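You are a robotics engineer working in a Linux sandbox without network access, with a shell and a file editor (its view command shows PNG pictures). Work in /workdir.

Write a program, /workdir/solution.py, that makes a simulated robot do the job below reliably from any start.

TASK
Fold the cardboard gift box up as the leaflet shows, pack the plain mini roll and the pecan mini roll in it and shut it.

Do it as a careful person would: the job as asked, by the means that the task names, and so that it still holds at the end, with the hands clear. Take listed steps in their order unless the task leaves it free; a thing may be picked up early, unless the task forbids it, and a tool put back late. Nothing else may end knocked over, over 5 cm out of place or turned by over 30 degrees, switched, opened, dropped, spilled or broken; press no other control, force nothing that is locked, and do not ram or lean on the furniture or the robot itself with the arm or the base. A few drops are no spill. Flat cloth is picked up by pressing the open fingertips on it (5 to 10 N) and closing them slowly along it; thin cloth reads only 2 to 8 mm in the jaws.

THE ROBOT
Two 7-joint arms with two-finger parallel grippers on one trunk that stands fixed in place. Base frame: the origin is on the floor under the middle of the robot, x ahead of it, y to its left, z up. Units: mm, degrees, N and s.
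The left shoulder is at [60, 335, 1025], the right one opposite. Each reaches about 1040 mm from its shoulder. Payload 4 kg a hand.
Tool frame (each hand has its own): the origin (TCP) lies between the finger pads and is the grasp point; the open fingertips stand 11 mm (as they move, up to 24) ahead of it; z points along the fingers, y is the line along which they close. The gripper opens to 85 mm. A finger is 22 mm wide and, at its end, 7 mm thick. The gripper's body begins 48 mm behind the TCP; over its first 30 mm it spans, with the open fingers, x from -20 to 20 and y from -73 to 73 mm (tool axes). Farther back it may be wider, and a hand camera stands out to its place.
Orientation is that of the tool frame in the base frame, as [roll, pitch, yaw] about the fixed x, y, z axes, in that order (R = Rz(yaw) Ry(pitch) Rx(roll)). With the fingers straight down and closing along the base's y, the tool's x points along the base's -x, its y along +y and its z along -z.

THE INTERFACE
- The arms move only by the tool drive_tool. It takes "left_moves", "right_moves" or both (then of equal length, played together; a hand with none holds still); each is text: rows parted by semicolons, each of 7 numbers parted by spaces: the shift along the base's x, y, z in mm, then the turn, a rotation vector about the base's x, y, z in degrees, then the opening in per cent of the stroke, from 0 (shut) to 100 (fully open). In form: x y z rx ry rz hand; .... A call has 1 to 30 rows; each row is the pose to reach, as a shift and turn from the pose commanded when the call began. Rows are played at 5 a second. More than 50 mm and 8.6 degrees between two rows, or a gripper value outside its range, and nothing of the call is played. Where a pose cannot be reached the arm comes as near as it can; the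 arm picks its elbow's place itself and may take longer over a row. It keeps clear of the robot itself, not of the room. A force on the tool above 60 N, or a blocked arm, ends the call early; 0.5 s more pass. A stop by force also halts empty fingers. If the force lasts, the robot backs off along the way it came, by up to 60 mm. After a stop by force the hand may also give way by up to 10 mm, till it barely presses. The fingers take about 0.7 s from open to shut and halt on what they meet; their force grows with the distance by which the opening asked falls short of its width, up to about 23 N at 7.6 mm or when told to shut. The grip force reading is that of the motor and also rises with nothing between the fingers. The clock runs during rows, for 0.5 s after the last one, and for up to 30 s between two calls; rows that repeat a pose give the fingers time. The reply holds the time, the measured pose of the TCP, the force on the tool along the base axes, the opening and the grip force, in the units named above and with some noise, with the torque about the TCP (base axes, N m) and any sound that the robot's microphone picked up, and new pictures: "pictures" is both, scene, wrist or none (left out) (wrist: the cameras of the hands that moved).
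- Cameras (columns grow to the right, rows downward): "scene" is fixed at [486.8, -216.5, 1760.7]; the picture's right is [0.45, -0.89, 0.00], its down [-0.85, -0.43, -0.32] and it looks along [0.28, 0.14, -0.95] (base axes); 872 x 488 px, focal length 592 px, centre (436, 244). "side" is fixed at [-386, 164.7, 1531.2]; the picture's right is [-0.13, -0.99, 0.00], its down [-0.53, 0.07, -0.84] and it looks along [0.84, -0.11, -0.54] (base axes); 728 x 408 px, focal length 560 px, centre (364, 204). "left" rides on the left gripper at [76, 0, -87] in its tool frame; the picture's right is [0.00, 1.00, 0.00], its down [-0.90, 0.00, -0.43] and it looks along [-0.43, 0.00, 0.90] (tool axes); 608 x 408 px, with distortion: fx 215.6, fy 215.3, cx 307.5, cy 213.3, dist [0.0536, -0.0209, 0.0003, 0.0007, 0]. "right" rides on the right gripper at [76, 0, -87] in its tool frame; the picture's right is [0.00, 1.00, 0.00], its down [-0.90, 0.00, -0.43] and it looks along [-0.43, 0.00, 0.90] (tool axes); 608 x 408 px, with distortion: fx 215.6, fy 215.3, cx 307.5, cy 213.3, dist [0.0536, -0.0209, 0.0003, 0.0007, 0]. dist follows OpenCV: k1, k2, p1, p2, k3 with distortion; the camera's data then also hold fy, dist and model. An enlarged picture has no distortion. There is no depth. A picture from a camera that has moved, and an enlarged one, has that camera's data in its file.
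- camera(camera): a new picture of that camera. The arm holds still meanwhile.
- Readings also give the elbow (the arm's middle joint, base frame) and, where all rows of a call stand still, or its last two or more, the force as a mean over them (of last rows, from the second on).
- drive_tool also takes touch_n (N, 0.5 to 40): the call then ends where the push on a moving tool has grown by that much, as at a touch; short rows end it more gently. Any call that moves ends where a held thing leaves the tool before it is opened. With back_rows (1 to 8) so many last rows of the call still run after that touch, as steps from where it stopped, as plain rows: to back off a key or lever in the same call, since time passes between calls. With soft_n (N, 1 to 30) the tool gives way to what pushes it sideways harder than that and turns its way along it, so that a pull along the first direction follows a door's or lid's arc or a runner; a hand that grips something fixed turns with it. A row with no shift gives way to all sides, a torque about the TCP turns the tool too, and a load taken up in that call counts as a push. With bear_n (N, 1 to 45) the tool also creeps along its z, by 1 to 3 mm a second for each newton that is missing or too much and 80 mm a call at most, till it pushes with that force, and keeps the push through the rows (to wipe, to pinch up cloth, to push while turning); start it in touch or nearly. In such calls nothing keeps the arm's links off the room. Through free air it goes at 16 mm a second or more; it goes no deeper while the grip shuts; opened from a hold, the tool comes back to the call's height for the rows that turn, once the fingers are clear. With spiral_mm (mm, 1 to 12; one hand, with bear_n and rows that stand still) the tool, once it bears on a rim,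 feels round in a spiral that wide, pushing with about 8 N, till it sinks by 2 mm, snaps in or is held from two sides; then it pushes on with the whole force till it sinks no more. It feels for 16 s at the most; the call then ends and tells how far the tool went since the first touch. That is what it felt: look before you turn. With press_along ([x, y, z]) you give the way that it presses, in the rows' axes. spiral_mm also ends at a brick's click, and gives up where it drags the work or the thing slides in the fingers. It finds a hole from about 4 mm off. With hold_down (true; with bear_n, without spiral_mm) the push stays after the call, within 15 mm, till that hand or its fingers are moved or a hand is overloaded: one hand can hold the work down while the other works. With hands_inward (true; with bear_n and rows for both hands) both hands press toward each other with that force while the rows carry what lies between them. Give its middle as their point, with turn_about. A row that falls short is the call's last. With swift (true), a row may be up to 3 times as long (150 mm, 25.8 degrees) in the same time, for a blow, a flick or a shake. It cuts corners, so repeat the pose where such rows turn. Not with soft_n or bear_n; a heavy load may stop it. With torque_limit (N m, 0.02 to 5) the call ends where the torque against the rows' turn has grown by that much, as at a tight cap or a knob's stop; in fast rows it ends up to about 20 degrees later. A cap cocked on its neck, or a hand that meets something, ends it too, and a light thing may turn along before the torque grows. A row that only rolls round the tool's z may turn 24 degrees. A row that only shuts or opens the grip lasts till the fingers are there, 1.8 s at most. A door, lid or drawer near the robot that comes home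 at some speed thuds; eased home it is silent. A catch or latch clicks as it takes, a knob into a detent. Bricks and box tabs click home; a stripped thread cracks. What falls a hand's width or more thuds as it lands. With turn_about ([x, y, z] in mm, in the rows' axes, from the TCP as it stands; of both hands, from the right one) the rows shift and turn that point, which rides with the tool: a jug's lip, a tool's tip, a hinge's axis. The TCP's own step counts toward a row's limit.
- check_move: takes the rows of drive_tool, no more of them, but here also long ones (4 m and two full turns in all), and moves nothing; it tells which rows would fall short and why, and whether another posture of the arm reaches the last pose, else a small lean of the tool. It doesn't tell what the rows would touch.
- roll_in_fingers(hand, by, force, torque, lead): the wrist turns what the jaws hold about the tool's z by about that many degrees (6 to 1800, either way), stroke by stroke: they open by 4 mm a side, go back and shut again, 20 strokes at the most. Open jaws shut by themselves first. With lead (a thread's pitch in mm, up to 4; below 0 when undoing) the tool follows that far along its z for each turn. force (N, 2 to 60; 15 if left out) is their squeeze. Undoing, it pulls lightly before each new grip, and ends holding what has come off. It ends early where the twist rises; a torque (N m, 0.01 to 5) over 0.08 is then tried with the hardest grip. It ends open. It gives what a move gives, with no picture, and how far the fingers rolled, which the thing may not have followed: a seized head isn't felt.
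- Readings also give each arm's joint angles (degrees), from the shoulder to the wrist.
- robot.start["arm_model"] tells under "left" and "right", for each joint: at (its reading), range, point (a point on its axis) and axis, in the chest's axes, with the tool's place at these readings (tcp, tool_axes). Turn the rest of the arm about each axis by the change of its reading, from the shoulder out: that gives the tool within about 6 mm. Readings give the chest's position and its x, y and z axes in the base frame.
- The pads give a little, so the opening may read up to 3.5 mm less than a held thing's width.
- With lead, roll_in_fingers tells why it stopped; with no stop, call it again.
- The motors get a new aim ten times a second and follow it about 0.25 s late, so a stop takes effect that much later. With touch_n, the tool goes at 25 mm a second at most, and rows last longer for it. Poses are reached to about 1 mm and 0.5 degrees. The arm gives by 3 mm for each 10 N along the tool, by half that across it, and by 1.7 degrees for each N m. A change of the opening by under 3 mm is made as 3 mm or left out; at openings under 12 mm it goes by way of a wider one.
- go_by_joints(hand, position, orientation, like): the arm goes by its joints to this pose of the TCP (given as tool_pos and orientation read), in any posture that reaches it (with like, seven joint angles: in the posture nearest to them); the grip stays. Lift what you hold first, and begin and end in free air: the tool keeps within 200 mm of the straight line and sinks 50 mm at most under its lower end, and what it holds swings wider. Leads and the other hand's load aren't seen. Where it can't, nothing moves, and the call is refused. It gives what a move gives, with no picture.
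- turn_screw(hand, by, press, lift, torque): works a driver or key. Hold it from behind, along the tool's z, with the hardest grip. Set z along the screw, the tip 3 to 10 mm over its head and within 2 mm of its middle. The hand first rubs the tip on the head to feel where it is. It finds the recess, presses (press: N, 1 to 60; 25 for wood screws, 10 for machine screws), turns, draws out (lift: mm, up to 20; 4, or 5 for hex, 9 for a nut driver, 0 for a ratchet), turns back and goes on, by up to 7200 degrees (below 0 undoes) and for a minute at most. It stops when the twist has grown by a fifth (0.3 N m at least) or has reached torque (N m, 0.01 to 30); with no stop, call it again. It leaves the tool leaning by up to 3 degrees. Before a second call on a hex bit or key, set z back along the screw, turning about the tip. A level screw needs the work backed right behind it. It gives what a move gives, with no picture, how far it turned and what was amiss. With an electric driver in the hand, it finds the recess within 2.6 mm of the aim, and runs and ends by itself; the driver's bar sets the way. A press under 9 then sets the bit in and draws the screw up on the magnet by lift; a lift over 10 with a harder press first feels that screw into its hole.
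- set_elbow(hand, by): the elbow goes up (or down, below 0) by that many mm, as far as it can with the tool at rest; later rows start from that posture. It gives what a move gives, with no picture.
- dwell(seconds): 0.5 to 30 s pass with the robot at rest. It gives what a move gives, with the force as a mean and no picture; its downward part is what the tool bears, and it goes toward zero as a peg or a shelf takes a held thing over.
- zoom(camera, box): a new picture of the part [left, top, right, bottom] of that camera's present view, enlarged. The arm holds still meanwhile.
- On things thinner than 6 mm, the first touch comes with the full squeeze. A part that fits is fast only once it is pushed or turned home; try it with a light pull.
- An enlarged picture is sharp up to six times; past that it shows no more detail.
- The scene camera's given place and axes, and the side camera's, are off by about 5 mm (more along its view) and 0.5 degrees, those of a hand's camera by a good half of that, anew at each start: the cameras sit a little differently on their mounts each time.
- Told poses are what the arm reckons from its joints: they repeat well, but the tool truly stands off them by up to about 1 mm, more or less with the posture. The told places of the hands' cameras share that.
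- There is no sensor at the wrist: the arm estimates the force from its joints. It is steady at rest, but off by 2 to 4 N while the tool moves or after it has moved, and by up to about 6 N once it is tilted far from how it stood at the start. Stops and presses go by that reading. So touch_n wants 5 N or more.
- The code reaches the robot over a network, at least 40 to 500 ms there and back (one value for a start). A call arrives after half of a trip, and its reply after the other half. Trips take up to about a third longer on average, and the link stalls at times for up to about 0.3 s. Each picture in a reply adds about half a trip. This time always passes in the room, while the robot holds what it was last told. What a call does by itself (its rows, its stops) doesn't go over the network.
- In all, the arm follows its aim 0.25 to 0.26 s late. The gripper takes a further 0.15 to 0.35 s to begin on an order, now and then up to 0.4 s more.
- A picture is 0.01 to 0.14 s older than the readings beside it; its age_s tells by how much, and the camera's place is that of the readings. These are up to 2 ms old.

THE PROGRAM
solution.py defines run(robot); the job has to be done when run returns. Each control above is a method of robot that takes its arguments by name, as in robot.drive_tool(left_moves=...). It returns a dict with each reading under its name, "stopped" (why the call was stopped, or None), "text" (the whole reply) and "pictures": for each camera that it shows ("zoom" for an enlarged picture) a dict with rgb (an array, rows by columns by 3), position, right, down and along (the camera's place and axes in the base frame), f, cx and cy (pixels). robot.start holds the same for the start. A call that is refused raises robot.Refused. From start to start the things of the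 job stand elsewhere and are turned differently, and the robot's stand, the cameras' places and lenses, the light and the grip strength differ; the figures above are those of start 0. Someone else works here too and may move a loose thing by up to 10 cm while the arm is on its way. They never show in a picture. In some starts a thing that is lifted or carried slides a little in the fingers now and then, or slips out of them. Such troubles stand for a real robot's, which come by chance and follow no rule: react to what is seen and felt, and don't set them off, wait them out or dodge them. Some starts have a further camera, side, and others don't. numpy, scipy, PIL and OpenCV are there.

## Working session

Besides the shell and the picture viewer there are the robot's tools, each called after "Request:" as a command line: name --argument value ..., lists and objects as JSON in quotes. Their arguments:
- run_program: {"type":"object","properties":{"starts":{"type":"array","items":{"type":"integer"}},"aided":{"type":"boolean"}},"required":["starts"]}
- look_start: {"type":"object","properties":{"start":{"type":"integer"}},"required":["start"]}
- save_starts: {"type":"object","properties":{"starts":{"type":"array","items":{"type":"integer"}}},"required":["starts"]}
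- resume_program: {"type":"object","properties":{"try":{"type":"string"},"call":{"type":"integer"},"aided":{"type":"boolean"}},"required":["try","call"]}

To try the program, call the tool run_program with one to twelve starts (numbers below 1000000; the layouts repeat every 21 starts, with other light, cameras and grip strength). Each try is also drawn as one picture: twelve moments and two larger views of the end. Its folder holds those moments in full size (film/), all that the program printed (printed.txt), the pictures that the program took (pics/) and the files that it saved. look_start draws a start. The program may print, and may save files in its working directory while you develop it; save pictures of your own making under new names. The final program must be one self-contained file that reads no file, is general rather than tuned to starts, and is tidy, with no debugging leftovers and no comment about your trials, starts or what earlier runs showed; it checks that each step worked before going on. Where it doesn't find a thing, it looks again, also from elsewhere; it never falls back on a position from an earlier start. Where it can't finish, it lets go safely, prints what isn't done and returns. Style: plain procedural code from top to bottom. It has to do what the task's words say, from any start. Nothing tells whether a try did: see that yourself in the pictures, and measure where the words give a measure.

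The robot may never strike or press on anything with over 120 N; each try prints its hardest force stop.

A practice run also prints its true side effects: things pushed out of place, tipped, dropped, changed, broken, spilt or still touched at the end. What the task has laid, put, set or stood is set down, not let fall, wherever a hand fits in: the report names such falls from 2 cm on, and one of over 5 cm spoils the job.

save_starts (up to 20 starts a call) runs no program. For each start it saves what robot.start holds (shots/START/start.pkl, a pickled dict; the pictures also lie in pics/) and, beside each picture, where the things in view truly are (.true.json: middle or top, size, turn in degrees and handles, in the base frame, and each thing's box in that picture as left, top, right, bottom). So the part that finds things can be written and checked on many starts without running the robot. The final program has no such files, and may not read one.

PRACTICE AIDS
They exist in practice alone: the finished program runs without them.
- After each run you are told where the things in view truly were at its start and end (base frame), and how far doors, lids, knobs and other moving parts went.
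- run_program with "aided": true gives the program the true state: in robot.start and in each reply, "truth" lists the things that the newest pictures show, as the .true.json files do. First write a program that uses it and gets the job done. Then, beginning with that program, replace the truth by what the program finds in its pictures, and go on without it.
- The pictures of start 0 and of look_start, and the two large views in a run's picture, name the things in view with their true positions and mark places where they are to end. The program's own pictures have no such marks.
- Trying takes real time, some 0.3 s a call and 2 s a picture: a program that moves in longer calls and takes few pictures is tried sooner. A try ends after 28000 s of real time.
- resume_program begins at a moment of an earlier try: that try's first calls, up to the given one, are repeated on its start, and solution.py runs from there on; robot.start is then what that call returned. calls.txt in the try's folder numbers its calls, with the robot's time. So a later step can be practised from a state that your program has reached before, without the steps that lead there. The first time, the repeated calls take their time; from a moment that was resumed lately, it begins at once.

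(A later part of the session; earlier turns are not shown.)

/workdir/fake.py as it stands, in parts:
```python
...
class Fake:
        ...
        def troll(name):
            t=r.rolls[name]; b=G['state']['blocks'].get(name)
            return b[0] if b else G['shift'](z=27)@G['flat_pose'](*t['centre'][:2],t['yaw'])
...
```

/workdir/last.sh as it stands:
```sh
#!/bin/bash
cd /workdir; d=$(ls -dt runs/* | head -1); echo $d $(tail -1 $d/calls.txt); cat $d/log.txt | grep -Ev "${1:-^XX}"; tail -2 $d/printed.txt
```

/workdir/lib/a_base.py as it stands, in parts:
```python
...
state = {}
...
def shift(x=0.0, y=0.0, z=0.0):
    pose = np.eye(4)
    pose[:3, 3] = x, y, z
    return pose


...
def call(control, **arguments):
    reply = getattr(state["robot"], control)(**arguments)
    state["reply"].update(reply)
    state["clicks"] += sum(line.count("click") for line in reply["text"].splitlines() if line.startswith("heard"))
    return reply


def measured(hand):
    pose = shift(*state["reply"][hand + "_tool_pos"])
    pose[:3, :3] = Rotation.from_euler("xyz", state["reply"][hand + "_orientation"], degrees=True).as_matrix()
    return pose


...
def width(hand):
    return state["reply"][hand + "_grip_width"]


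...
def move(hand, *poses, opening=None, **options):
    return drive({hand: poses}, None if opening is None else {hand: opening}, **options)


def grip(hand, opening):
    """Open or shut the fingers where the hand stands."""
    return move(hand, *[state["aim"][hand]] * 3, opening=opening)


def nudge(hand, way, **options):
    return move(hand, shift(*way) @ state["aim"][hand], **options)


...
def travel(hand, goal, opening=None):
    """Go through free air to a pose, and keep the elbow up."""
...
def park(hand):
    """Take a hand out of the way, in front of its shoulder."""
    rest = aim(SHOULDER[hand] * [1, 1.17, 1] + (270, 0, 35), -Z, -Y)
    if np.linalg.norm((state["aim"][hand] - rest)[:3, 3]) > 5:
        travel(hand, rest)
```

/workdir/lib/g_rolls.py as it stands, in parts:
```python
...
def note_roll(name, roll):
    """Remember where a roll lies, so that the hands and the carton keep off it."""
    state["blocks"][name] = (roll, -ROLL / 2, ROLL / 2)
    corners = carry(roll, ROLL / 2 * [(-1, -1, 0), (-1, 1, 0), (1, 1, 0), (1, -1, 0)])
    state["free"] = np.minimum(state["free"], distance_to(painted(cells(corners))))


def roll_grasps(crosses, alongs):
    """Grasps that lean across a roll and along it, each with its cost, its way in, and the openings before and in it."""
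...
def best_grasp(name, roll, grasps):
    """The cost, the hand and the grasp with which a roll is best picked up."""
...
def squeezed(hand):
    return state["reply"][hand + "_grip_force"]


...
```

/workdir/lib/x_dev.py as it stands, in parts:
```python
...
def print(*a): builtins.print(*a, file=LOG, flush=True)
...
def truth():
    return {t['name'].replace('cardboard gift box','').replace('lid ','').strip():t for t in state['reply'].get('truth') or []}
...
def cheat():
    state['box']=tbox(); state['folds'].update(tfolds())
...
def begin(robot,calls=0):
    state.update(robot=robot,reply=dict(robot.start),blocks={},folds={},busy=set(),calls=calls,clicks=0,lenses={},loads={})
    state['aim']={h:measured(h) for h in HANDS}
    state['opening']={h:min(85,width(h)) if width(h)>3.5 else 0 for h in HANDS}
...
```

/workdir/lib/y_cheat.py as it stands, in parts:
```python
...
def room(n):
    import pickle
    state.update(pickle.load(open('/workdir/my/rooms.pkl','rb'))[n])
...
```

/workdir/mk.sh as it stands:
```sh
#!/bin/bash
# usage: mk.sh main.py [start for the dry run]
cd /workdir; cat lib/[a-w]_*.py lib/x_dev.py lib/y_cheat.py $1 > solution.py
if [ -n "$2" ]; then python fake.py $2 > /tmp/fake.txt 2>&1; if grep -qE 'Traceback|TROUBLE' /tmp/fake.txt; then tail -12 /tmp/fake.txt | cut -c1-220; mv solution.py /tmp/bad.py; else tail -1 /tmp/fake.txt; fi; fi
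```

Request:
run_program --starts '[11,32]' --aided true

```text
start 11: the program ran to its end; ended at 271 s after 164 calls; force stops 0; side effects: none; picture: runs/071_start11/film.png
truly, at the start (base frame, mm): cardboard gift box middle [401.0, -216.0, 741.0], turned 151.0 degrees; plain mini roll middle [403.0, -618.0, 767.0], turned -6.0 degrees; cardboard gift box inside top [401.0, -218.0, 743.0], turned 151.0 degrees; pecan mini roll middle [562.0, -635.0, 767.0], turned -6.0 degrees; narrow serving board middle [483.0, -626.0, 744.0], turned -96.0 degrees; cardboard gift box left lid wing middle [406.0, -412.0, 741.0], turned to 0.0 degrees (shut 90.0, open 0.0); cardboard gift box lid flap middle [285.0, -430.0, 741.0], turned to 0.0 degrees (shut 90.0, open 0.0); cardboard gift box lid middle [321.0, -363.0, 741.0], turned to -0.0 degrees (shut 90.0, open 0.0); cardboard gift box inner wall middle [469.0, -92.0, 741.0], turned to -0.0 degrees (shut 90.0, open 0.0); cardboard gift box wall top middle [456.0, -116.0, 741.0], turned to -0.0 degrees (shut 90.0, open 0.0); cardboard gift box front wall middle [443.0, -140.0, 741.0], turned to -0.0 degrees (shut 90.0, open 0.0); cardboard gift box left back ear middle [456.0, -343.0, 741.0], turned to 0.0 degrees (shut 90.0, open 0.0); cardboard gift box right front ear middle [348.0, -88.0, 741.0], turned to -0.0 degrees (shut 90.0, open 0.0); cardboard gift box left front ear middle [539.0, -191.0, 741.0], turned to -0.0 degrees (shut 90.0, open 0.0); cardboard gift box right side middle [306.0, -164.0, 741.0], turned to 0.0 degrees (shut 90.0, open 0.0); cardboard gift box back wall middle [360.0, -292.0, 741.0], turned to -0.0 degrees (shut 90.0, open 0.0)
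truly, at the end (base frame, mm): cardboard gift box middle [401.0, -216.0, 741.0], turned 151.0 degrees; plain mini roll middle [409.0, -637.0, 766.0], turned 19.0 degrees; cardboard gift box inside top [401.0, -218.0, 743.0], turned 151.0 degrees; pecan mini roll middle [562.0, -643.0, 767.0], turned -25.0 degrees; narrow serving board middle [482.0, -628.0, 744.0], turned -96.0 degrees; cardboard gift box left lid wing middle [406.0, -412.0, 741.0], turned to 0.0 degrees (shut 90.0, open 0.0); cardboard gift box left back ear middle [456.0, -343.0, 741.0], turned to 0.0 degrees (shut 90.0, open 0.0); cardboard gift box inner wall middle [469.0, -92.0, 741.0], turned to -0.0 degrees (shut 90.0, open 0.0); cardboard gift box wall top middle [456.0, -116.0, 741.0], turned to -0.0 degrees (shut 90.0, open 0.0); cardboard gift box lid flap middle [285.0, -430.0, 741.0], turned to 0.0 degrees (shut 90.0, open 0.0); cardboard gift box front wall middle [443.0, -140.0, 741.0], turned to -0.0 degrees (shut 90.0, open 0.0); cardboard gift box right front ear middle [348.0, -88.0, 741.0], turned to -0.0 degrees (shut 90.0, open 0.0); cardboard gift box lid middle [321.0, -363.0, 741.0], turned to -0.0 degrees (shut 90.0, open 0.0); cardboard gift box left front ear middle [539.0, -191.0, 741.0], turned to -0.0 degrees (shut 90.0, open 0.0); cardboard gift box right side middle [306.0, -164.0, 741.0], turned to 0.0 degrees (shut 90.0, open 0.0); cardboard gift box left side middle [497.0, -268.0, 741.0], turned to 0.0 degrees (shut 90.0, open 0.0)
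truly, parts that move: cardboard gift box left lid wing turns from 90 (shut) to 0 (open) degrees: 0 at the start, 0 to 0 on the way, 0 at the end; cardboard gift box lid flap turns from 90 (shut) to 0 (open) degrees: 0 at the start, 0 to 0 on the way, 0 at the end; cardboard gift box lid turns from 90 (shut) to 0 (open) degrees: -0 at the start, -0 to -0 on the way, -0 at the end; cardboard gift box inner wall turns from 90 (shut) to 0 (open) degrees: -0 at the start, -0 to -0 on the way, -0 at the end; cardboard gift box wall top turns from 90 (shut) to 0 (open) degrees: -0 at the start, -0 to -0 on the way, -0 at the end; cardboard gift box front wall turns from 90 (shut) to 0 (open) degrees: -0 at the start, -0 to -0 on the way, -0 at the end; cardboard gift box left back ear turns from 90 (shut) to 0 (open) degrees: 0 at the start, 0 to 0 on the way, 0 at the end; cardboard gift box right front ear turns from 90 (shut) to 0 (open) degrees: -0 at the start, -0 to -0 on the way, -0 at the end

start 32: the program ran to its end; ended at 230 s after 160 calls; force stops 0; side effects: gx pecan broken; picture: runs/071_start32/film.png
truly, at the start (base frame, mm): cardboard gift box middle [401.0, -216.0, 741.0], turned 151.0 degrees; plain mini roll middle [403.0, -618.0, 767.0], turned -6.0 degrees; cardboard gift box inside top [401.0, -218.0, 743.0], turned 151.0 degrees; pecan mini roll middle [562.0, -635.0, 767.0], turned -6.0 degrees; narrow serving board middle [482.0, -626.0, 744.0], turned -96.0 degrees; cardboard gift box right front ear middle [348.0, -88.0, 741.0], turned to -0.0 degrees (shut 90.0, open 0.0); cardboard gift box inner wall middle [469.0, -92.0, 741.0], turned to -0.0 degrees (shut 90.0, open 0.0); cardboard gift box wall top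 middle [456.0, -116.0, 741.0], turned to -0.0 degrees (shut 90.0, open 0.0); cardboard gift box front wall middle [443.0, -141.0, 741.0], turned to -0.0 degrees (shut 90.0, open 0.0); cardboard gift box left lid wing middle [406.0, -412.0, 741.0], turned to 0.0 degrees (shut 90.0, open 0.0); cardboard gift box right side middle [306.0, -164.0, 741.0], turned to 0.0 degrees (shut 90.0, open 0.0); cardboard gift box left back ear middle [456.0, -344.0, 741.0], turned to 0.0 degrees (shut 90.0, open 0.0); cardboard gift box lid flap middle [285.0, -430.0, 741.0], turned to 0.0 degrees (shut 90.0, open 0.0); cardboard gift box left front ear middle [539.0, -191.0, 741.0], turned to -0.0 degrees (shut 90.0, open 0.0); cardboard gift box lid middle [321.0, -363.0, 741.0], turned to -0.0 degrees (shut 90.0, open 0.0); cardboard gift box right back ear middle [265.0, -240.0, 741.0], turned to 0.0 degrees (shut 90.0, open 0.0)
truly, at the end (base frame, mm): cardboard gift box middle [401.0, -216.0, 741.0], turned 151.0 degrees; plain mini roll middle [406.0, -637.0, 767.0], turned 18.0 degrees; cardboard gift box inside top [401.0, -218.0, 743.0], turned 151.0 degrees; pecan mini roll middle [566.0, -640.0, 766.0], turned -36.0 degrees; narrow serving board middle [484.0, -629.0, 744.0], turned -97.0 degrees; cardboard gift box right front ear middle [348.0, -88.0, 741.0], turned to -0.0 degrees (shut 90.0, open 0.0); cardboard gift box left lid wing middle [406.0, -412.0, 741.0], turned to 0.0 degrees (shut 90.0, open 0.0); cardboard gift box inner wall middle [469.0, -92.0, 741.0], turned to -0.0 degrees (shut 90.0, open 0.0); cardboard gift box wall top middle [456.0, -116.0, 741.0], turned to -0.0 degrees (shut 90.0, open 0.0); cardboard gift box front wall middle [443.0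, -141.0, 741.0], turned to -0.0 degrees (shut 90.0, open 0.0); cardboard gift box right side middle [306.0, -164.0, 741.0], turned to 0.0 degrees (shut 90.0, open 0.0); cardboard gift box left back ear middle [456.0, -344.0, 741.0], turned to 0.0 degrees (shut 90.0, open 0.0); cardboard gift box lid flap middle [285.0, -430.0, 741.0], turned to 0.0 degrees (shut 90.0, open 0.0); cardboard gift box left front ear middle [539.0, -191.0, 741.0], turned to -0.0 degrees (shut 90.0, open 0.0); cardboard gift box right back ear middle [265.0, -240.0, 741.0], turned to 0.0 degrees (shut 90.0, open 0.0); cardboard gift box lid middle [321.0, -363.0, 741.0], turned to -0.0 degrees (shut 90.0, open 0.0)
truly, parts that move: cardboard gift box right front ear turns from 90 (shut) to 0 (open) degrees: -0 at the start, -0 to -0 on the way, -0 at the end; cardboard gift box inner wall turns from 90 (shut) to 0 (open) degrees: -0 at the start, -0 to -0 on the way, -0 at the end; cardboard gift box wall top turns from 90 (shut) to 0 (open) degrees: -0 at the start, -0 to -0 on the way, -0 at the end; cardboard gift box front wall turns from 90 (shut) to 0 (open) degrees: -0 at the start, -0 to -0 on the way, -0 at the end; cardboard gift box left lid wing turns from 90 (shut) to 0 (open) degrees: 0 at the start, 0 to 0 on the way, 0 at the end; cardboard gift box right side turns from 90 (shut) to 0 (open) degrees: 0 at the start, 0 to 0 on the way, 0 at the end; cardboard gift box left back ear turns from 90 (shut) to 0 (open) degrees: 0 at the start, 0 to 0 on the way, 0 at the end; cardboard gift box lid flap turns from 90 (shut) to 0 (open) degrees: 0 at the start, 0 to 0 on the way, 0 at the end
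```

```bash
cd /workdir && for d in $(ls -dt runs/* | head -2); do echo $d; cut -c1-220 $d/log.txt; done
```

```text
runs/071_start11
plain 30 15 0 [(44.0, 0.1, 0), (41.2, 0.3, 0), (38.1, 1.7, 1), (35.6, 3.7, 2)] (array([ 1. , -1. , 19.8]), 2, -6.0) UP 3.1 [ 1.  -1.2 20.2] 785.0 2 -6.0
     after [403.0, -620.0, 767.0] 0 -6.0
plain 40 15 0 [(44.5, 0.1, 1), (41.7, 0.1, 1), (37.5, 2.1, 2), (36.1, 3.8, 2)] (array([-0.9, -0.6, 25.4]), 2, -7.0) UP 3.2 [-1.4  0.1 25.1] 784.0 2 -6.0
     after [402.0, -623.0, 767.0] 0 -7.0
    STOP stopped in row 3 (right hand): the held thing left the tool; the commanded pose is now the measured 
plain 50 15 0 [(44.0, 0.1, 0), (40.9, 0.0, 0), (38.1, 1.3, -1), (35.6, 2.8, -1)] (array([-1.8, -1.2, 28.2]), 1, -8.0) UP 0.1 [-13.1  10.2  43.2] 766.0 2 11.0
    STOP stopped in row 1 (right hand): the held thing left the tool; the commanded pose is now the measured 
     after [409.0, -634.0, 766.0] 2 12.0
    STOP stopped in row 3 (right hand): the held thing left the tool; the commanded pose is now the measured 
plain 25 40 22 [(49.6, 0.0, 1), (46.8, 0.2, 1), (43.7, 1.8, 2), (40.9, 3.1, 3)] (array([ 0.2, -0. , 23.1]), 4, 17.0) UP 0.2 [11.1 -6.  36.7] 766.0 2 19.0
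     after [409.0, -637.0, 766.0] 2 19.0
pecan 0 45 0 [(44.5, 0.1, -1), (41.7, 0.4, -1), (38.4, 0.9, -1), (36.1, 3.1, 0)] (array([-1.4, -0.5, 19. ]), 0, -6.0) UP 3.4 [-1.7 -0.4 19.7] 785.0 1 -6.0
     after [562.0, -636.0, 767.0] 0 -6.0
pecan 45 30 0 [(44.5, 0.3, 0), (40.9, 0.2, -1), (38.1, 0.8, 0), (35.3, 2.3, 0)] (array([ 3.7,  0.7, 27.6]), 2, -7.0) UP 3.1 [ 6.5  1.  29.3] 784.0 12 4.0
     after [562.0, -634.0, 767.0] 0 -2.0
    STOP stopped in row 1 (right hand): the held thing left the tool; the commanded pose is now the measured 
pecan 55 0 0 [(43.7, 0.0, 0), (40.9, 0.2, 1), (38.1, 0.0, 0), (31.6, 14.4, 1)] (array([-0.5, -1.5, 32. ]), 4, -2.0) UP 0.4 [-0.  12.5 42. ] 767.0 3 -2.0
     after [562.0, -643.0, 767.0] 0 -2.0
    STOP stopped in row 3 (right hand): the held thing left the tool; the commanded pose is now the measured 
pecan 0 50 -25 [(49.6, 0.2, 0), (45.9, 0.4, 0), (43.7, 1.2, 0), (40.9, 2.5, 0)] (array([-3.9,  1.2, 19.2]), 0, -19.0) UP 0.1 [12.4  0.7 31.4] 767.0 0 -25.0
     after [562.0, -643.0, 767.0] 0 -25.0
runs/071_start32
plain 30 15 0 [(44.4, 0.0, -1), (41.1, 0.4, -1), (37.7, 1.5, 1), (35.9, 3.1, 3)] (array([ 0.6, -0.6, 19.6]), 2, -6.0) UP 3.0 [ 0.9 -1.  20.4] 785.0 2 -6.0
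     after [402.0, -620.0, 767.0] 0 -6.0
plain 40 15 0 [(44.4, 0.0, 2), (40.7, 0.4, 1), (38.5, 1.6, 2), (35.1, 3.9, 3)] (array([ 0.7, -0.6, 23.1]), 3, -7.0) UP 4.1 [ 0.2 -0.3 22.8] 786.0 3 -7.0
     after [401.0, -623.0, 767.0] 0 -7.0
    STOP stopped in row 5 (right hand): the held thing left the tool; the commanded pose is now the measured 
plain 50 15 0 [(44.0, 0.0, -2), (41.1, 0.1, -1), (37.7, 1.4, -1), (35.5, 2.7, 0)] (array([-1.9, -0.8, 28.5]), 1, -7.0) UP 0.4 [-9.6  6.9 42.6] 769.0 14 0.0
     after [403.0, -633.0, 767.0] 0 -3.0
    STOP stopped in row 1 (right hand): the held thing left the tool; the commanded pose is now the measured 
    STOP stopped in row 3 (right hand): the held thing left the tool; the commanded pose is now the measured 
plain 25 40 22 [(44.8, 1.5, 2), (43.3, 0.2, 2), (40.7, 2.1, 3), (38.1, 4.0, 3)] (array([-0.6, -0.5, 22.9]), 3, 8.0) UP 1.6 [ 5.6  0.6 27.7] 779.0 14 24.0
     after [404.0, -636.0, 767.0] 0 19.0
pecan 0 45 0 [(44.4, 0.0, 0), (40.7, 0.5, -1), (38.5, 1.5, 0), (35.5, 3.9, -1)] (array([-2.7, -0.5, 20.4]), 0, -6.0) UP 4.2 [-1.8  0.  20.3] 784.0 1 -6.0
     after [562.0, -635.0, 767.0] 0 -6.0
    STOP stopped in row 3 (right hand): the held thing left the tool; the commanded pose is now the measured 
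    STOP stopped in row 2 (right hand): the held thing left the tool; the commanded pose is now the measured 
pecan 45 30 0 [(44.0, 0.0, 0), (41.1, 0.1, 1), (37.7, 0.3, 1), (34.0, 9.3, 2)] (array([ 2.8,  0.5, 28.1]), 2, -7.0) UP 0.6 [ 9.5 -9.  42.8] 768.0 10 -8.0
     after [565.0, -627.0, 767.0] 1 -11.0
    STOP stopped in row 3 (right hand): the held thing left the tool; the commanded pose is now the measured 
pecan 55 0 0 [(40.7, 0.0, -1), (37.7, 0.4, 1), (35.1, 0.1, 0), (31.4, 0.8, 2)] (array([ 0.5, -2.2, 32.1]), 0, -11.0) UP 0.3 [-0.1 12.6 41.9] 766.0 1 -11.0
     after [563.0, -638.0, 766.0] 1 -11.0
    STOP stopped in row 3 (right hand): the held thing left the tool; the commanded pose is now the measured 
pecan 0 50 -25 [(43.7, 0.5, 0), (38.5, 2.1, 0), (36.6, 0.1, 0), (34.4, 1.4, 0)] (array([-5.2,  0.2, 20.7]), 1, -36.0) UP 1.6 [-5.6  0.  20.9] 787.0 1 -36.0
     after [566.0, -640.0, 766.0] 1 -36.0
```

```bash
cd /workdir && cat > src/e36.py <<'EOF'
def run(robot):
    begin(robot); cheat(); room(17)
    for n in ('plain','pecan'): note_roll(n,troll(n))
    park('left'); park('right')
    for n,gs in (('plain',roll_grasps((0,-10,10),range(-30,31,15))),('pecan',roll_grasps(range(-30,31,5),range(-45,46,15)))):
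        R=troll(n); cost,h,g=best_grasp(n,R,gs); print(h,g['cost'],g['pose'][:3,2])
        travel(h,shift(z=70)@R@g['pose'],58); move(h,R@g['pose'],step=12); out=[]
        for w in (43,39.8,36.6,33.4,30.2):
            grip(h,w); out.append((round(width(h),1),squeezed(h)))
        print(n,out); grip(h,58); nudge(h,70*Z); park(h)
EOF
./mk.sh src/e36.py 17
```

```text
start 17 calls 30 sim 58 cpu 0.1
```

Request:
run_program --starts '[17,38,59]' --aided true

```text
start 17: the program ran to its end; ended at 69 s after 32 calls; force stops 0; side effects: gx plain broken; gx pecan broken; picture: runs/072_start17/film.png
truly, at the start (base frame, mm): cardboard gift box middle [582.0, 95.0, 741.0], turned 69.0 degrees; plain mini roll middle [844.0, -72.0, 767.0], turned -60.0 degrees; cardboard gift box inside top [580.0, 95.0, 743.0], turned 69.0 degrees; pecan mini roll middle [923.0, -211.0, 767.0], turned -60.0 degrees; cardboard gift box right back ear middle [541.0, 227.0, 741.0], turned to 0.0 degrees (shut 90.0, open 0.0); cardboard gift box back wall middle [501.0, 126.0, 741.0], turned to -0.0 degrees (shut 90.0, open 0.0); cardboard gift box right lid wing middle [458.0, 247.0, 741.0], turned to 0.0 degrees (shut 90.0, open 0.0); cardboard gift box lid middle [426.0, 155.0, 741.0], turned to -0.0 degrees (shut 90.0, open 0.0); cardboard gift box right side middle [621.0, 196.0, 741.0], turned to 0.0 degrees (shut 90.0, open 0.0); cardboard gift box left side middle [542.0, -7.0, 741.0], turned to 0.0 degrees (shut 90.0, open 0.0); cardboard gift box left front ear middle [624.0, -38.0, 741.0], turned to -0.0 degrees (shut 90.0, open 0.0); cardboard gift box lid flap middle [354.0, 183.0, 741.0], turned to 0.0 degrees (shut 90.0, open 0.0);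 cardboard gift box left back ear middle [462.0, 25.0, 741.0], turned to 0.0 degrees (shut 90.0, open 0.0); cardboard gift box left lid wing middle [388.0, 65.0, 741.0], turned to 0.0 degrees (shut 90.0, open 0.0); cardboard gift box right front ear middle [702.0, 164.0, 741.0], turned to -0.0 degrees (shut 90.0, open 0.0); cardboard gift box front wall middle [662.0, 63.0, 741.0], turned to -0.0 degrees (shut 90.0, open 0.0)
truly, at the end (base frame, mm): cardboard gift box middle [582.0, 95.0, 741.0], turned 69.0 degrees; plain mini roll middle [845.0, -72.0, 767.0], turned -60.0 degrees; cardboard gift box inside top [580.0, 95.0, 743.0], turned 69.0 degrees; pecan mini roll middle [924.0, -210.0, 766.0], turned -60.0 degrees; cardboard gift box right lid wing middle [458.0, 247.0, 741.0], turned to 0.0 degrees (shut 90.0, open 0.0); cardboard gift box lid flap middle [354.0, 183.0, 741.0], turned to 0.0 degrees (shut 90.0, open 0.0); cardboard gift box lid middle [426.0, 155.0, 741.0], turned to -0.0 degrees (shut 90.0, open 0.0); cardboard gift box right back ear middle [541.0, 227.0, 741.0], turned to 0.0 degrees (shut 90.0, open 0.0); cardboard gift box back wall middle [501.0, 126.0, 741.0], turned to -0.0 degrees (shut 90.0, open 0.0)
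truly, parts that move: cardboard gift box right back ear turns from 90 (shut) to 0 (open) degrees: 0 at the start, 0 to 0 on the way, 0 at the end; cardboard gift box back wall turns from 90 (shut) to 0 (open) degrees: -0 at the start, -0 to -0 on the way, -0 at the end; cardboard gift box right lid wing turns from 90 (shut) to 0 (open) degrees: 0 at the start, 0 to 0 on the way, 0 at the end; cardboard gift box lid turns from 90 (shut) to 0 (open) degrees: -0 at the start, -0 to -0 on the way, -0 at the end; cardboard gift box right side turns from 90 (shut) to 0 (open) degrees: 0 at the start, 0 to 0 on the way, 0 at the end; cardboard gift box left side turns from 90 (shut) to 0 (open) degrees: 0 at the start, 0 to 0 on the way, 0 at the end; cardboard gift box left front ear turns from 90 (shut) to 0 (open) degrees: -0 at the start, -0 to -0 on the way, -0 at the end; cardboard gift box lid flap turns from 90 (shut) to 0 (open) degrees: 0 at the start, 0 to 0 on the way, 0 at the end

start 38: the program ran to its end; ended at 72 s after 32 calls; force stops 0; side effects: none; picture: runs/072_start38/film.png
truly, at the start (base frame, mm): cardboard gift box middle [582.0, 95.0, 741.0], turned 69.0 degrees; plain mini roll middle [844.0, -72.0, 767.0], turned -60.0 degrees; cardboard gift box inside top [580.0, 95.0, 743.0], turned 69.0 degrees; pecan mini roll middle [923.0, -211.0, 767.0], turned -60.0 degrees; cardboard gift box right lid wing middle [458.0, 247.0, 741.0], turned to 0.0 degrees (shut 90.0, open 0.0); cardboard gift box left side middle [542.0, -7.0, 741.0], turned to 0.0 degrees (shut 90.0, open 0.0); cardboard gift box left front ear middle [624.0, -38.0, 741.0], turned to -0.0 degrees (shut 90.0, open 0.0); cardboard gift box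 right back ear middle [541.0, 227.0, 741.0], turned to 0.0 degrees (shut 90.0, open 0.0); cardboard gift box lid middle [426.0, 155.0, 741.0], turned to -0.0 degrees (shut 90.0, open 0.0); cardboard gift box back wall middle [501.0, 126.0, 741.0], turned to -0.0 degrees (shut 90.0, open 0.0); cardboard gift box left back ear middle [462.0, 25.0, 741.0], turned to 0.0 degrees (shut 90.0, open 0.0); cardboard gift box right side middle [621.0, 196.0, 741.0], turned to 0.0 degrees (shut 90.0, open 0.0); cardboard gift box lid flap middle [354.0, 183.0, 741.0], turned to 0.0 degrees (shut 90.0, open 0.0); cardboard gift box left lid wing middle [388.0, 65.0, 741.0], turned to 0.0 degrees (shut 90.0, open 0.0); cardboard gift box front wall middle [662.0, 63.0, 741.0], turned to -0.0 degrees (shut 90.0, open 0.0); cardboard gift box right front ear middle [702.0, 164.0, 741.0], turned to -0.0 degrees (shut 90.0, open 0.0)
truly, at the end (base frame, mm): cardboard gift box middle [582.0, 95.0, 741.0], turned 69.0 degrees; plain mini roll middle [844.0, -72.0, 767.0], turned -60.0 degrees; cardboard gift box inside top [580.0, 95.0, 743.0], turned 69.0 degrees; pecan mini roll middle [925.0, -211.0, 767.0], turned -60.0 degrees; cardboard gift box right lid wing middle [458.0, 247.0, 741.0], turned to 0.0 degrees (shut 90.0, open 0.0); cardboard gift box lid flap middle [354.0, 183.0, 741.0], turned to 0.0 degrees (shut 90.0, open 0.0); cardboard gift box lid middle [426.0, 155.0, 741.0], turned to -0.0 degrees (shut 90.0, open 0.0); cardboard gift box right back ear middle [541.0, 227.0, 741.0], turned to 0.0 degrees (shut 90.0, open 0.0); cardboard gift box back wall middle [501.0, 126.0, 741.0], turned to -0.0 degrees (shut 90.0, open 0.0)
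truly, parts that move: cardboard gift box right lid wing turns from 90 (shut) to 0 (open) degrees: 0 at the start, 0 to 0 on the way, 0 at the end; cardboard gift box left side turns from 90 (shut) to 0 (open) degrees: 0 at the start, 0 to 0 on the way, 0 at the end; cardboard gift box left front ear turns from 90 (shut) to 0 (open) degrees: -0 at the start, -0 to -0 on the way, -0 at the end; cardboard gift box right back ear turns from 90 (shut) to 0 (open) degrees: 0 at the start, 0 to 0 on the way, 0 at the end; cardboard gift box lid turns from 90 (shut) to 0 (open) degrees: -0 at the start, -0 to -0 on the way, -0 at the end; cardboard gift box back wall turns from 90 (shut) to 0 (open) degrees: -0 at the start, -0 to -0 on the way, -0 at the end; cardboard gift box left back ear turns from 90 (shut) to 0 (open) degrees: 0 at the start, 0 to 0 on the way, 0 at the end; cardboard gift box right side turns from 90 (shut) to 0 (open) degrees: 0 at the start, 0 to 0 on the way, 0 at the end

start 59: the program ran to its end; ended at 77 s after 32 calls; force stops 0; side effects: gx pecan broken; picture: runs/072_start59/film.png
truly, at the start (base frame, mm): cardboard gift box middle [582.0, 94.0, 741.0], turned 69.0 degrees; plain mini roll middle [844.0, -72.0, 767.0], turned -60.0 degrees; cardboard gift box inside top [580.0, 95.0, 743.0], turned 69.0 degrees; pecan mini roll middle [923.0, -211.0, 767.0], turned -60.0 degrees; cardboard gift box right back ear middle [541.0, 227.0, 741.0], turned to 0.0 degrees (shut 90.0, open 0.0); cardboard gift box back wall middle [501.0, 126.0, 741.0], turned to -0.0 degrees (shut 90.0, open 0.0); cardboard gift box right lid wing middle [458.0, 247.0, 741.0], turned to 0.0 degrees (shut 90.0, open 0.0); cardboard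 gift box lid middle [426.0, 155.0, 741.0], turned to -0.0 degrees (shut 90.0, open 0.0); cardboard gift box right side middle [621.0, 196.0, 741.0], turned to 0.0 degrees (shut 90.0, open 0.0); cardboard gift box lid flap middle [355.0, 183.0, 741.0], turned to 0.0 degrees (shut 90.0, open 0.0); cardboard gift box left lid wing middle [388.0, 65.0, 741.0], turned to 0.0 degrees (shut 90.0, open 0.0); cardboard gift box left back ear middle [462.0, 24.0, 741.0], turned to 0.0 degrees (shut 90.0, open 0.0); cardboard gift box right front ear middle [703.0, 164.0, 741.0], turned to -0.0 degrees (shut 90.0, open 0.0); cardboard gift box front wall middle [662.0, 63.0, 741.0], turned to -0.0 degrees (shut 90.0, open 0.0); cardboard gift box left side middle [542.0, -7.0, 741.0], turned to 0.0 degrees (shut 90.0, open 0.0); cardboard gift box left front ear middle [624.0, -38.0, 741.0], turned to -0.0 degrees (shut 90.0, open 0.0)
truly, at the end (base frame, mm): cardboard gift box middle [582.0, 94.0, 741.0], turned 69.0 degrees; plain mini roll middle [845.0, -72.0, 767.0], turned -60.0 degrees; cardboard gift box inside top [580.0, 95.0, 743.0], turned 69.0 degrees; pecan mini roll middle [924.0, -211.0, 766.0], turned -60.0 degrees; cardboard gift box right lid wing middle [458.0, 247.0, 741.0], turned to 0.0 degrees (shut 90.0, open 0.0); cardboard gift box lid flap middle [355.0, 183.0, 741.0], turned to 0.0 degrees (shut 90.0, open 0.0); cardboard gift box lid middle [426.0, 155.0, 741.0], turned to -0.0 degrees (shut 90.0, open 0.0); cardboard gift box right back ear middle [541.0, 227.0, 741.0], turned to 0.0 degrees (shut 90.0, open 0.0); cardboard gift box back wall middle [501.0, 126.0, 741.0], turned to -0.0 degrees (shut 90.0, open 0.0)
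truly, parts that move: cardboard gift box right back ear turns from 90 (shut) to 0 (open) degrees: 0 at the start, 0 to 0 on the way, 0 at the end; cardboard gift box back wall turns from 90 (shut) to 0 (open) degrees: -0 at the start, -0 to -0 on the way, -0 at the end; cardboard gift box right lid wing turns from 90 (shut) to 0 (open) degrees: 0 at the start, 0 to 0 on the way, 0 at the end; cardboard gift box lid turns from 90 (shut) to 0 (open) degrees: -0 at the start, -0 to -0 on the way, -0 at the end; cardboard gift box right side turns from 90 (shut) to 0 (open) degrees: 0 at the start, 0 to 0 on the way, 0 at the end; cardboard gift box lid flap turns from 90 (shut) to 0 (open) degrees: 0 at the start, 0 to 0 on the way, 0 at the end; cardboard gift box left lid wing turns from 90 (shut) to 0 (open) degrees: 0 at the start, 0 to 0 on the way, 0 at the end; cardboard gift box left back ear turns from 90 (shut) to 0 (open) degrees: 0 at the start, 0 to 0 on the way, 0 at the end
```

```bash
cd /workdir && for d in $(ls -dt runs/* | head -3); do echo $d; cut -c1-220 $d/log.txt; done
```

```text
runs/072_start59
   roll plain [844.0, -72.0, 767.0] -60.0 0
   roll pecan [923.0, -211.0, 767.0] -60.0 0
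   roll plain [844.0, -72.0, 767.0] -60.0 0
left 2.25 [ 0.5  0.2 -0.9]
plain [(43.2, 0.0), (40.4, 0.3), (36.9, 2.7), (34.4, 4.5), (32.0, 8.1)]
   roll pecan [923.0, -211.0, 767.0] -60.0 0
right 3.625 [ 0.3  0.4 -0.9]
    STOP stopped in row 3 (right hand): the held thing left the tool; the commanded pose is now the measured 
pecan [(43.2, 0.0), (40.4, 0.1), (36.4, 2.2), (34.4, 0.9), (32.0, 6.1)]
runs/072_start38
   roll plain [844.0, -72.0, 767.0] -60.0 0
   roll pecan [923.0, -211.0, 767.0] -60.0 0
   roll plain [844.0, -72.0, 767.0] -60.0 0
left 2.25 [ 0.5  0.2 -0.9]
plain [(43.2, 0.0), (40.8, 0.5), (37.2, 1.7), (34.8, 3.8), (33.3, 7.7)]
   roll pecan [923.0, -211.0, 767.0] -60.0 0
right 3.625 [ 0.3  0.4 -0.9]
pecan [(43.2, 0.0), (40.5, 0.2), (37.2, 2.0), (34.8, 4.3), (32.7, 6.2)]
runs/072_start17
   roll plain [844.0, -72.0, 767.0] -60.0 0
   roll pecan [923.0, -211.0, 767.0] -60.0 0
   roll plain [844.0, -72.0, 767.0] -60.0 0
left 2.25 [ 0.5  0.2 -0.9]
    STOP stopped in row 3 (left hand): the held thing left the tool; the commanded pose is now the measured o
    STOP stopped in row 3 (left hand): the held thing left the tool; the commanded pose is now the measured o
    STOP stopped in row 3 (left hand): the held thing left the tool; the commanded pose is now the measured o
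plain [(43.2, 0.0), (40.5, 0.2), (36.7, 1.6), (34.0, 0.5), (39.7, 0.2)]
   roll pecan [923.0, -211.0, 767.0] -60.0 0
right 3.625 [ 0.3  0.4 -0.9]
pecan [(43.2, 0.0), (40.5, 0.5), (35.6, 3.1), (34.3, 5.2), (31.6, 6.3)]
```

```bash
cd /workdir && sed -n 6,20p runs/072_start17/calls.txt; cat > src/e37.py <<'EOF'
def run(robot):
    begin(robot); h='left'
    for w in (39.8,36.6,33.4,30.2):
        r=move(h,state['aim'][h],opening=w); out=[(round(r['time'],1),width(h),squeezed(h))]
        for i in range(8):
            r=call('camera',camera=h) if i==7 else call('dwell',seconds=0.5); out.append((round(r['time'],1),width(h),squeezed(h)))
        t=truth()['plain mini roll']
        print(w,out,t['centre'],t['tilt'],t['foot_top_z'],t['box'])
    print(r['text'])
EOF
./mk.sh src/e37.py
```

```text
6 13.5 s drive_tool
7 16.3 s drive_tool
8 17.8 s drive_tool
9 21.3 s drive_tool
10 23.9 s drive_tool
11 26.6 s drive_tool
12 28.5 s drive_tool
13 29.9 s drive_tool
14 31.3 s drive_tool
15 33.2 s drive_tool
16 35.4 s drive_tool
17 37.1 s drive_tool
18 38.2 s drive_tool
19 41.3 s drive_tool
20 43.7 s drive_tool
```

Request:
resume_program --try "072_start17" --call 13 --aided true

```text
start 17: the program crashed; ended at 40 s after 9 calls; force stops 0; side effects: gx plain is still touched; picture: runs/073_start17/film.png
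truly, at the start (base frame, mm): cardboard gift box middle [582.0, 95.0, 741.0], turned 69.0 degrees; plain mini roll middle [844.0, -72.0, 767.0], turned -60.0 degrees; cardboard gift box inside top [580.0, 95.0, 743.0], turned 69.0 degrees; pecan mini roll middle [923.0, -211.0, 767.0], turned -60.0 degrees; cardboard gift box right back ear middle [541.0, 227.0, 741.0], turned to 0.0 degrees (shut 90.0, open 0.0); cardboard gift box back wall middle [501.0, 126.0, 741.0], turned to -0.0 degrees (shut 90.0, open 0.0); cardboard gift box right lid wing middle [458.0, 247.0, 741.0], turned to 0.0 degrees (shut 90.0, open 0.0); cardboard gift box lid middle [426.0, 155.0, 741.0], turned to -0.0 degrees (shut 90.0, open 0.0); cardboard gift box right side middle [621.0, 196.0, 741.0], turned to 0.0 degrees (shut 90.0, open 0.0); cardboard gift box left side middle [542.0, -7.0, 741.0], turned to 0.0 degrees (shut 90.0, open 0.0); cardboard gift box left front ear middle [624.0, -38.0, 741.0], turned to -0.0 degrees (shut 90.0, open 0.0); cardboard gift box lid flap middle [354.0, 183.0, 741.0], turned to 0.0 degrees (shut 90.0, open 0.0); cardboard gift box left back ear middle [462.0, 25.0, 741.0], turned to 0.0 degrees (shut 90.0, open 0.0); cardboard gift box left lid wing middle [388.0, 65.0, 741.0], turned to 0.0 degrees (shut 90.0, open 0.0); cardboard gift box right front ear middle [702.0, 164.0, 741.0], turned to -0.0 degrees (shut 90.0, open 0.0); cardboard gift box front wall middle [662.0, 63.0, 741.0], turned to -0.0 degrees (shut 90.0, open 0.0)
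truly, at the end (base frame, mm): cardboard gift box middle [582.0, 95.0, 741.0], turned 69.0 degrees; plain mini roll middle [844.0, -72.0, 767.0], turned -60.0 degrees; cardboard gift box inside top [580.0, 95.0, 743.0], turned 69.0 degrees; pecan mini roll middle [923.0, -211.0, 767.0], turned -60.0 degrees; narrow serving board middle [884.0, -141.0, 744.0], turned -150.0 degrees; cardboard gift box inner wall middle [714.0, 43.0, 741.0], turned to -0.0 degrees (shut 90.0, open 0.0); cardboard gift box wall top middle [688.0, 53.0, 741.0], turned to -0.0 degrees (shut 90.0, open 0.0); cardboard gift box left front ear middle [624.0, -38.0, 741.0], turned to -0.0 degrees (shut 90.0, open 0.0); cardboard gift box front wall middle [662.0, 63.0, 741.0], turned to -0.0 degrees (shut 90.0, open 0.0); cardboard gift box right front ear middle [702.0, 164.0, 741.0], turned to -0.0 degrees (shut 90.0, open 0.0); cardboard gift box left side middle [542.0, -7.0, 741.0], turned to 0.0 degrees (shut 90.0, open 0.0); cardboard gift box right side middle [621.0, 196.0, 741.0], turned to 0.0 degrees (shut 90.0, open 0.0); leaflet middle [846.0, 295.0, 873.0], turned -47.0 degrees; cardboard gift box left back ear middle [462.0, 25.0, 741.0], turned to 0.0 degrees (shut 90.0, open 0.0); cardboard gift box back wall middle [501.0, 126.0, 741.0], turned to -0.0 degrees (shut 90.0, open 0.0); cardboard gift box right back ear middle [541.0, 227.0, 741.0], turned to 0.0 degrees (shut 90.0, open 0.0)
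truly, parts that move: cardboard gift box right back ear turns from 90 (shut) to 0 (open) degrees: 0 at the start, 0 to 0 on the way, 0 at the end; cardboard gift box back wall turns from 90 (shut) to 0 (open) degrees: -0 at the start, -0 to -0 on the way, -0 at the end; cardboard gift box right lid wing turns from 90 (shut) to 0 (open) degrees: 0 at the start, 0 to 0 on the way, 0 at the end; cardboard gift box lid turns from 90 (shut) to 0 (open) degrees: -0 at the start, -0 to -0 on the way, -0 at the end; cardboard gift box right side turns from 90 (shut) to 0 (open) degrees: 0 at the start, 0 to 0 on the way, 0 at the end; cardboard gift box left side turns from 90 (shut) to 0 (open) degrees: 0 at the start, 0 to 0 on the way, 0 at the end; cardboard gift box left front ear turns from 90 (shut) to 0 (open) degrees: -0 at the start, -0 to -0 on the way, -0 at the end; cardboard gift box lid flap turns from 90 (shut) to 0 (open) degrees: 0 at the start, 0 to 0 on the way, 0 at the end
Traceback (most recent call last):
  File "solution.py", line 1423, in run
    r=call('camera',camera=h) if i==7 else call('dwell',seconds=0.5); out.append((round(r['time'],1),width(h),squeezed(h)))
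                                                                                        ~^^^^^^^^
KeyError: 'time'
```

```bash
cd /workdir && ./last.sh | cut -c1-330
```

```text
runs/073_start17 22 39.6 s camera
                                                                                        ~^^^^^^^^
KeyError: 'time'
```

```bash
cd /workdir && sed -i "s/round(r\['time'\],1)/round(state['reply']['time'],1)/g" src/e37.py && ./mk.sh src/e37.py
```

```text
(no output)
```

Request:
resume_program --try "072_start17" --call 13 --aided true

```text
start 17: the program crashed; ended at 40 s after 9 calls; force stops 0; side effects: gx plain is still touched; picture: runs/074_start17/film.png
truly, at the start (base frame, mm): cardboard gift box middle [582.0, 95.0, 741.0], turned 69.0 degrees; plain mini roll middle [844.0, -72.0, 767.0], turned -60.0 degrees; cardboard gift box inside top [580.0, 95.0, 743.0], turned 69.0 degrees; pecan mini roll middle [923.0, -211.0, 767.0], turned -60.0 degrees; cardboard gift box right back ear middle [541.0, 227.0, 741.0], turned to 0.0 degrees (shut 90.0, open 0.0); cardboard gift box back wall middle [501.0, 126.0, 741.0], turned to -0.0 degrees (shut 90.0, open 0.0); cardboard gift box right lid wing middle [458.0, 247.0, 741.0], turned to 0.0 degrees (shut 90.0, open 0.0); cardboard gift box lid middle [426.0, 155.0, 741.0], turned to -0.0 degrees (shut 90.0, open 0.0); cardboard gift box right side middle [621.0, 196.0, 741.0], turned to 0.0 degrees (shut 90.0, open 0.0); cardboard gift box left side middle [542.0, -7.0, 741.0], turned to 0.0 degrees (shut 90.0, open 0.0); cardboard gift box left front ear middle [624.0, -38.0, 741.0], turned to -0.0 degrees (shut 90.0, open 0.0); cardboard gift box lid flap middle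 [354.0, 183.0, 741.0], turned to 0.0 degrees (shut 90.0, open 0.0); cardboard gift box left back ear middle [462.0, 25.0, 741.0], turned to 0.0 degrees (shut 90.0, open 0.0); cardboard gift box left lid wing middle [388.0, 65.0, 741.0], turned to 0.0 degrees (shut 90.0, open 0.0); cardboard gift box right front ear middle [702.0, 164.0, 741.0], turned to -0.0 degrees (shut 90.0, open 0.0); cardboard gift box front wall middle [662.0, 63.0, 741.0], turned to -0.0 degrees (shut 90.0, open 0.0)
truly, at the end (base frame, mm): cardboard gift box middle [582.0, 95.0, 741.0], turned 69.0 degrees; plain mini roll middle [844.0, -72.0, 767.0], turned -60.0 degrees; cardboard gift box inside top [580.0, 95.0, 743.0], turned 69.0 degrees; pecan mini roll middle [923.0, -211.0, 767.0], turned -60.0 degrees; narrow serving board middle [884.0, -141.0, 744.0], turned -150.0 degrees; cardboard gift box inner wall middle [714.0, 43.0, 741.0], turned to -0.0 degrees (shut 90.0, open 0.0); cardboard gift box wall top middle [688.0, 53.0, 741.0], turned to -0.0 degrees (shut 90.0, open 0.0); cardboard gift box left front ear middle [624.0, -38.0, 741.0], turned to -0.0 degrees (shut 90.0, open 0.0); cardboard gift box front wall middle [662.0, 63.0, 741.0], turned to -0.0 degrees (shut 90.0, open 0.0); cardboard gift box right front ear middle [702.0, 164.0, 741.0], turned to -0.0 degrees (shut 90.0, open 0.0); cardboard gift box left side middle [542.0, -7.0, 741.0], turned to 0.0 degrees (shut 90.0, open 0.0); cardboard gift box right side middle [621.0, 196.0, 741.0], turned to 0.0 degrees (shut 90.0, open 0.0); leaflet middle [846.0, 295.0, 873.0], turned -47.0 degrees; cardboard gift box left back ear middle [462.0, 25.0, 741.0], turned to 0.0 degrees (shut 90.0, open 0.0); cardboard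 gift box back wall middle [501.0, 126.0, 741.0], turned to -0.0 degrees (shut 90.0, open 0.0); cardboard gift box right back ear middle [541.0, 227.0, 741.0], turned to 0.0 degrees (shut 90.0, open 0.0)
truly, parts that move: cardboard gift box right back ear turns from 90 (shut) to 0 (open) degrees: 0 at the start, 0 to 0 on the way, 0 at the end; cardboard gift box back wall turns from 90 (shut) to 0 (open) degrees: -0 at the start, -0 to -0 on the way, -0 at the end; cardboard gift box right lid wing turns from 90 (shut) to 0 (open) degrees: 0 at the start, 0 to 0 on the way, 0 at the end; cardboard gift box lid turns from 90 (shut) to 0 (open) degrees: -0 at the start, -0 to -0 on the way, -0 at the end; cardboard gift box right side turns from 90 (shut) to 0 (open) degrees: 0 at the start, 0 to 0 on the way, 0 at the end; cardboard gift box left side turns from 90 (shut) to 0 (open) degrees: 0 at the start, 0 to 0 on the way, 0 at the end; cardboard gift box left front ear turns from 90 (shut) to 0 (open) degrees: -0 at the start, -0 to -0 on the way, -0 at the end; cardboard gift box lid flap turns from 90 (shut) to 0 (open) degrees: 0 at the start, 0 to 0 on the way, 0 at the end
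Traceback (most recent call last):
  File "solution.py", line 1425, in run
    print(w,out,t['centre'],t['tilt'],t['foot_top_z'],t['box'])
                                                      ~^^^^^^^
KeyError: 'box'
```

```bash
cd /workdir && ./last.sh | cut -c1-330
```

```text
runs/074_start17 22 39.6 s camera
                                                      ~^^^^^^^
KeyError: 'box'
```

```bash
cd /workdir && sed -i "s/,t\['box'\])/)/" src/e37.py && ./mk.sh src/e37.py
```

```text
(no output)
```

Request:
resume_program --try "072_start17" --call 13 --aided true

```text
start 17: the program ran to its end; ended at 72 s after 36 calls; force stops 0; side effects: gx plain broken; gx plain is still touched; picture: runs/075_start17/film.png
truly, at the start (base frame, mm): cardboard gift box middle [582.0, 95.0, 741.0], turned 69.0 degrees; plain mini roll middle [844.0, -72.0, 767.0], turned -60.0 degrees; cardboard gift box inside top [580.0, 95.0, 743.0], turned 69.0 degrees; pecan mini roll middle [923.0, -211.0, 767.0], turned -60.0 degrees; cardboard gift box right back ear middle [541.0, 227.0, 741.0], turned to 0.0 degrees (shut 90.0, open 0.0); cardboard gift box back wall middle [501.0, 126.0, 741.0], turned to -0.0 degrees (shut 90.0, open 0.0); cardboard gift box right lid wing middle [458.0, 247.0, 741.0], turned to 0.0 degrees (shut 90.0, open 0.0); cardboard gift box lid middle [426.0, 155.0, 741.0], turned to -0.0 degrees (shut 90.0, open 0.0); cardboard gift box right side middle [621.0, 196.0, 741.0], turned to 0.0 degrees (shut 90.0, open 0.0); cardboard gift box left side middle [542.0, -7.0, 741.0], turned to 0.0 degrees (shut 90.0, open 0.0); cardboard gift box left front ear middle [624.0, -38.0, 741.0], turned to -0.0 degrees (shut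 90.0, open 0.0); cardboard gift box lid flap middle [354.0, 183.0, 741.0], turned to 0.0 degrees (shut 90.0, open 0.0); cardboard gift box left back ear middle [462.0, 25.0, 741.0], turned to 0.0 degrees (shut 90.0, open 0.0); cardboard gift box left lid wing middle [388.0, 65.0, 741.0], turned to 0.0 degrees (shut 90.0, open 0.0); cardboard gift box right front ear middle [702.0, 164.0, 741.0], turned to -0.0 degrees (shut 90.0, open 0.0); cardboard gift box front wall middle [662.0, 63.0, 741.0], turned to -0.0 degrees (shut 90.0, open 0.0)
truly, at the end (base frame, mm): cardboard gift box middle [582.0, 95.0, 741.0], turned 69.0 degrees; plain mini roll middle [845.0, -72.0, 767.0], turned -60.0 degrees; cardboard gift box inside top [580.0, 95.0, 743.0], turned 69.0 degrees; pecan mini roll middle [923.0, -211.0, 767.0], turned -60.0 degrees; narrow serving board middle [884.0, -142.0, 744.0], turned -150.0 degrees; cardboard gift box inner wall middle [714.0, 43.0, 741.0], turned to -0.0 degrees (shut 90.0, open 0.0); cardboard gift box wall top middle [688.0, 53.0, 741.0], turned to -0.0 degrees (shut 90.0, open 0.0); cardboard gift box left front ear middle [624.0, -38.0, 741.0], turned to -0.0 degrees (shut 90.0, open 0.0); cardboard gift box front wall middle [662.0, 63.0, 741.0], turned to -0.0 degrees (shut 90.0, open 0.0); cardboard gift box right front ear middle [702.0, 164.0, 741.0], turned to -0.0 degrees (shut 90.0, open 0.0); cardboard gift box left side middle [542.0, -7.0, 741.0], turned to 0.0 degrees (shut 90.0, open 0.0); cardboard gift box right side middle [621.0, 196.0, 741.0], turned to 0.0 degrees (shut 90.0, open 0.0); leaflet middle [846.0, 295.0, 873.0], turned -47.0 degrees; cardboard gift box left back ear middle [462.0, 25.0, 741.0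], turned to 0.0 degrees (shut 90.0, open 0.0); cardboard gift box back wall middle [501.0, 126.0, 741.0], turned to -0.0 degrees (shut 90.0, open 0.0); cardboard gift box right back ear middle [541.0, 227.0, 741.0], turned to 0.0 degrees (shut 90.0, open 0.0)
truly, parts that move: cardboard gift box right back ear turns from 90 (shut) to 0 (open) degrees: 0 at the start, 0 to 0 on the way, 0 at the end; cardboard gift box back wall turns from 90 (shut) to 0 (open) degrees: -0 at the start, -0 to -0 on the way, -0 at the end; cardboard gift box right lid wing turns from 90 (shut) to 0 (open) degrees: 0 at the start, 0 to 0 on the way, 0 at the end; cardboard gift box lid turns from 90 (shut) to 0 (open) degrees: -0 at the start, -0 to -0 on the way, -0 at the end; cardboard gift box right side turns from 90 (shut) to 0 (open) degrees: 0 at the start, 0 to 0 on the way, 0 at the end; cardboard gift box left side turns from 90 (shut) to 0 (open) degrees: 0 at the start, 0 to 0 on the way, 0 at the end; cardboard gift box left front ear turns from 90 (shut) to 0 (open) degrees: -0 at the start, -0 to -0 on the way, -0 at the end; cardboard gift box lid flap turns from 90 (shut) to 0 (open) degrees: 0 at the start, 0 to 0 on the way, 0 at the end
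```

```bash
cd /workdir && ./last.sh | cut -c1-330
```

```text
runs/075_start17 49 72.1 s camera
39.8 [(30.8, 40.5, 0.6), (32.0, 40.5, 0.9), (33.3, 40.5, 0.4), (34.5, 40.5, 0.5), (35.7, 40.5, 0.7), (37.0, 40.5, 0.0), (38.2, 40.5, 0.7), (39.4, 40.5, 0.5), (39.4, 40.5, 0.5)] [844.0, -72.0, 767.0] 0 [748.0, 786.0]
    STOP stopped in row 1 (left hand): the held thing left the tool; the commanded pose is now the measured o
36.6 [(41.2, 36.7, 2.2), (42.5, 36.7, 2.1), (43.7, 36.7, 2.2), (44.9, 36.7, 2.4), (46.2, 36.7, 2.0), (47.4, 36.7, 2.2), (48.6, 36.7, 2.2), (49.9, 36.7, 2.0), (49.9, 36.7, 2.0)] [844.0, -72.0, 767.0] 1 [747.0, 786.0]
    STOP stopped in row 1 (left hand): the held thing left the tool; the commanded pose is now the measured o
33.4 [(52.1, 34.3, 1.1), (53.4, 34.0, 1.0), (54.6, 34.0, 0.7), (55.8, 34.0, 0.6), (57.0, 34.0, 0.5), (58.3, 34.0, 0.8), (59.5, 34.0, 0.8), (60.7, 34.0, 0.9), (60.7, 34.0, 0.9)] [845.0, -72.0, 767.0] 2 [747.0, 786.0]
    STOP stopped in row 1 (left hand): the held thing left the tool; the commanded pose is now the measured o
30.2 [(63.2, 39.7, 0.0), (64.5, 30.5, 1.6), (65.7, 30.5, 2.2), (66.9, 30.5, 1.7), (68.2, 30.5, 1.7), (69.4, 30.5, 2.0), (70.6, 30.5, 2.1), (71.9, 30.5, 1.5), (71.9, 30.5, 1.5)] [845.0, -72.0, 767.0] 3 [747.0, 787.0]
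taken
```

```bash
cd /workdir && cat > src/e37.py <<'EOF'
def run(robot):
    begin(robot); h='left'; g=measured(h)
    def soft(w,n):
        t=state['reply']['time']
        r=move(h,*[shift(z=0.4*(k%2))@g for k in range(1,n+1)],opening=w); a=(round(r['time']-t,1),width(h),squeezed(h)); call('dwell',seconds=.5)
        print('  ',w,a,width(h),squeezed(h))
    for name,seq in (('direct',(36.5,)),('direct',(36.5,)),('direct',(35,)),('steps',(43,39.8,36.6)),('steps',(43,39.8,36.6,33.4)),('direct',(34,))):
        print(name); grip(h,50)
        for w in seq: soft(w,6)
EOF
./mk.sh src/e37.py
```

```text
(no output)
```

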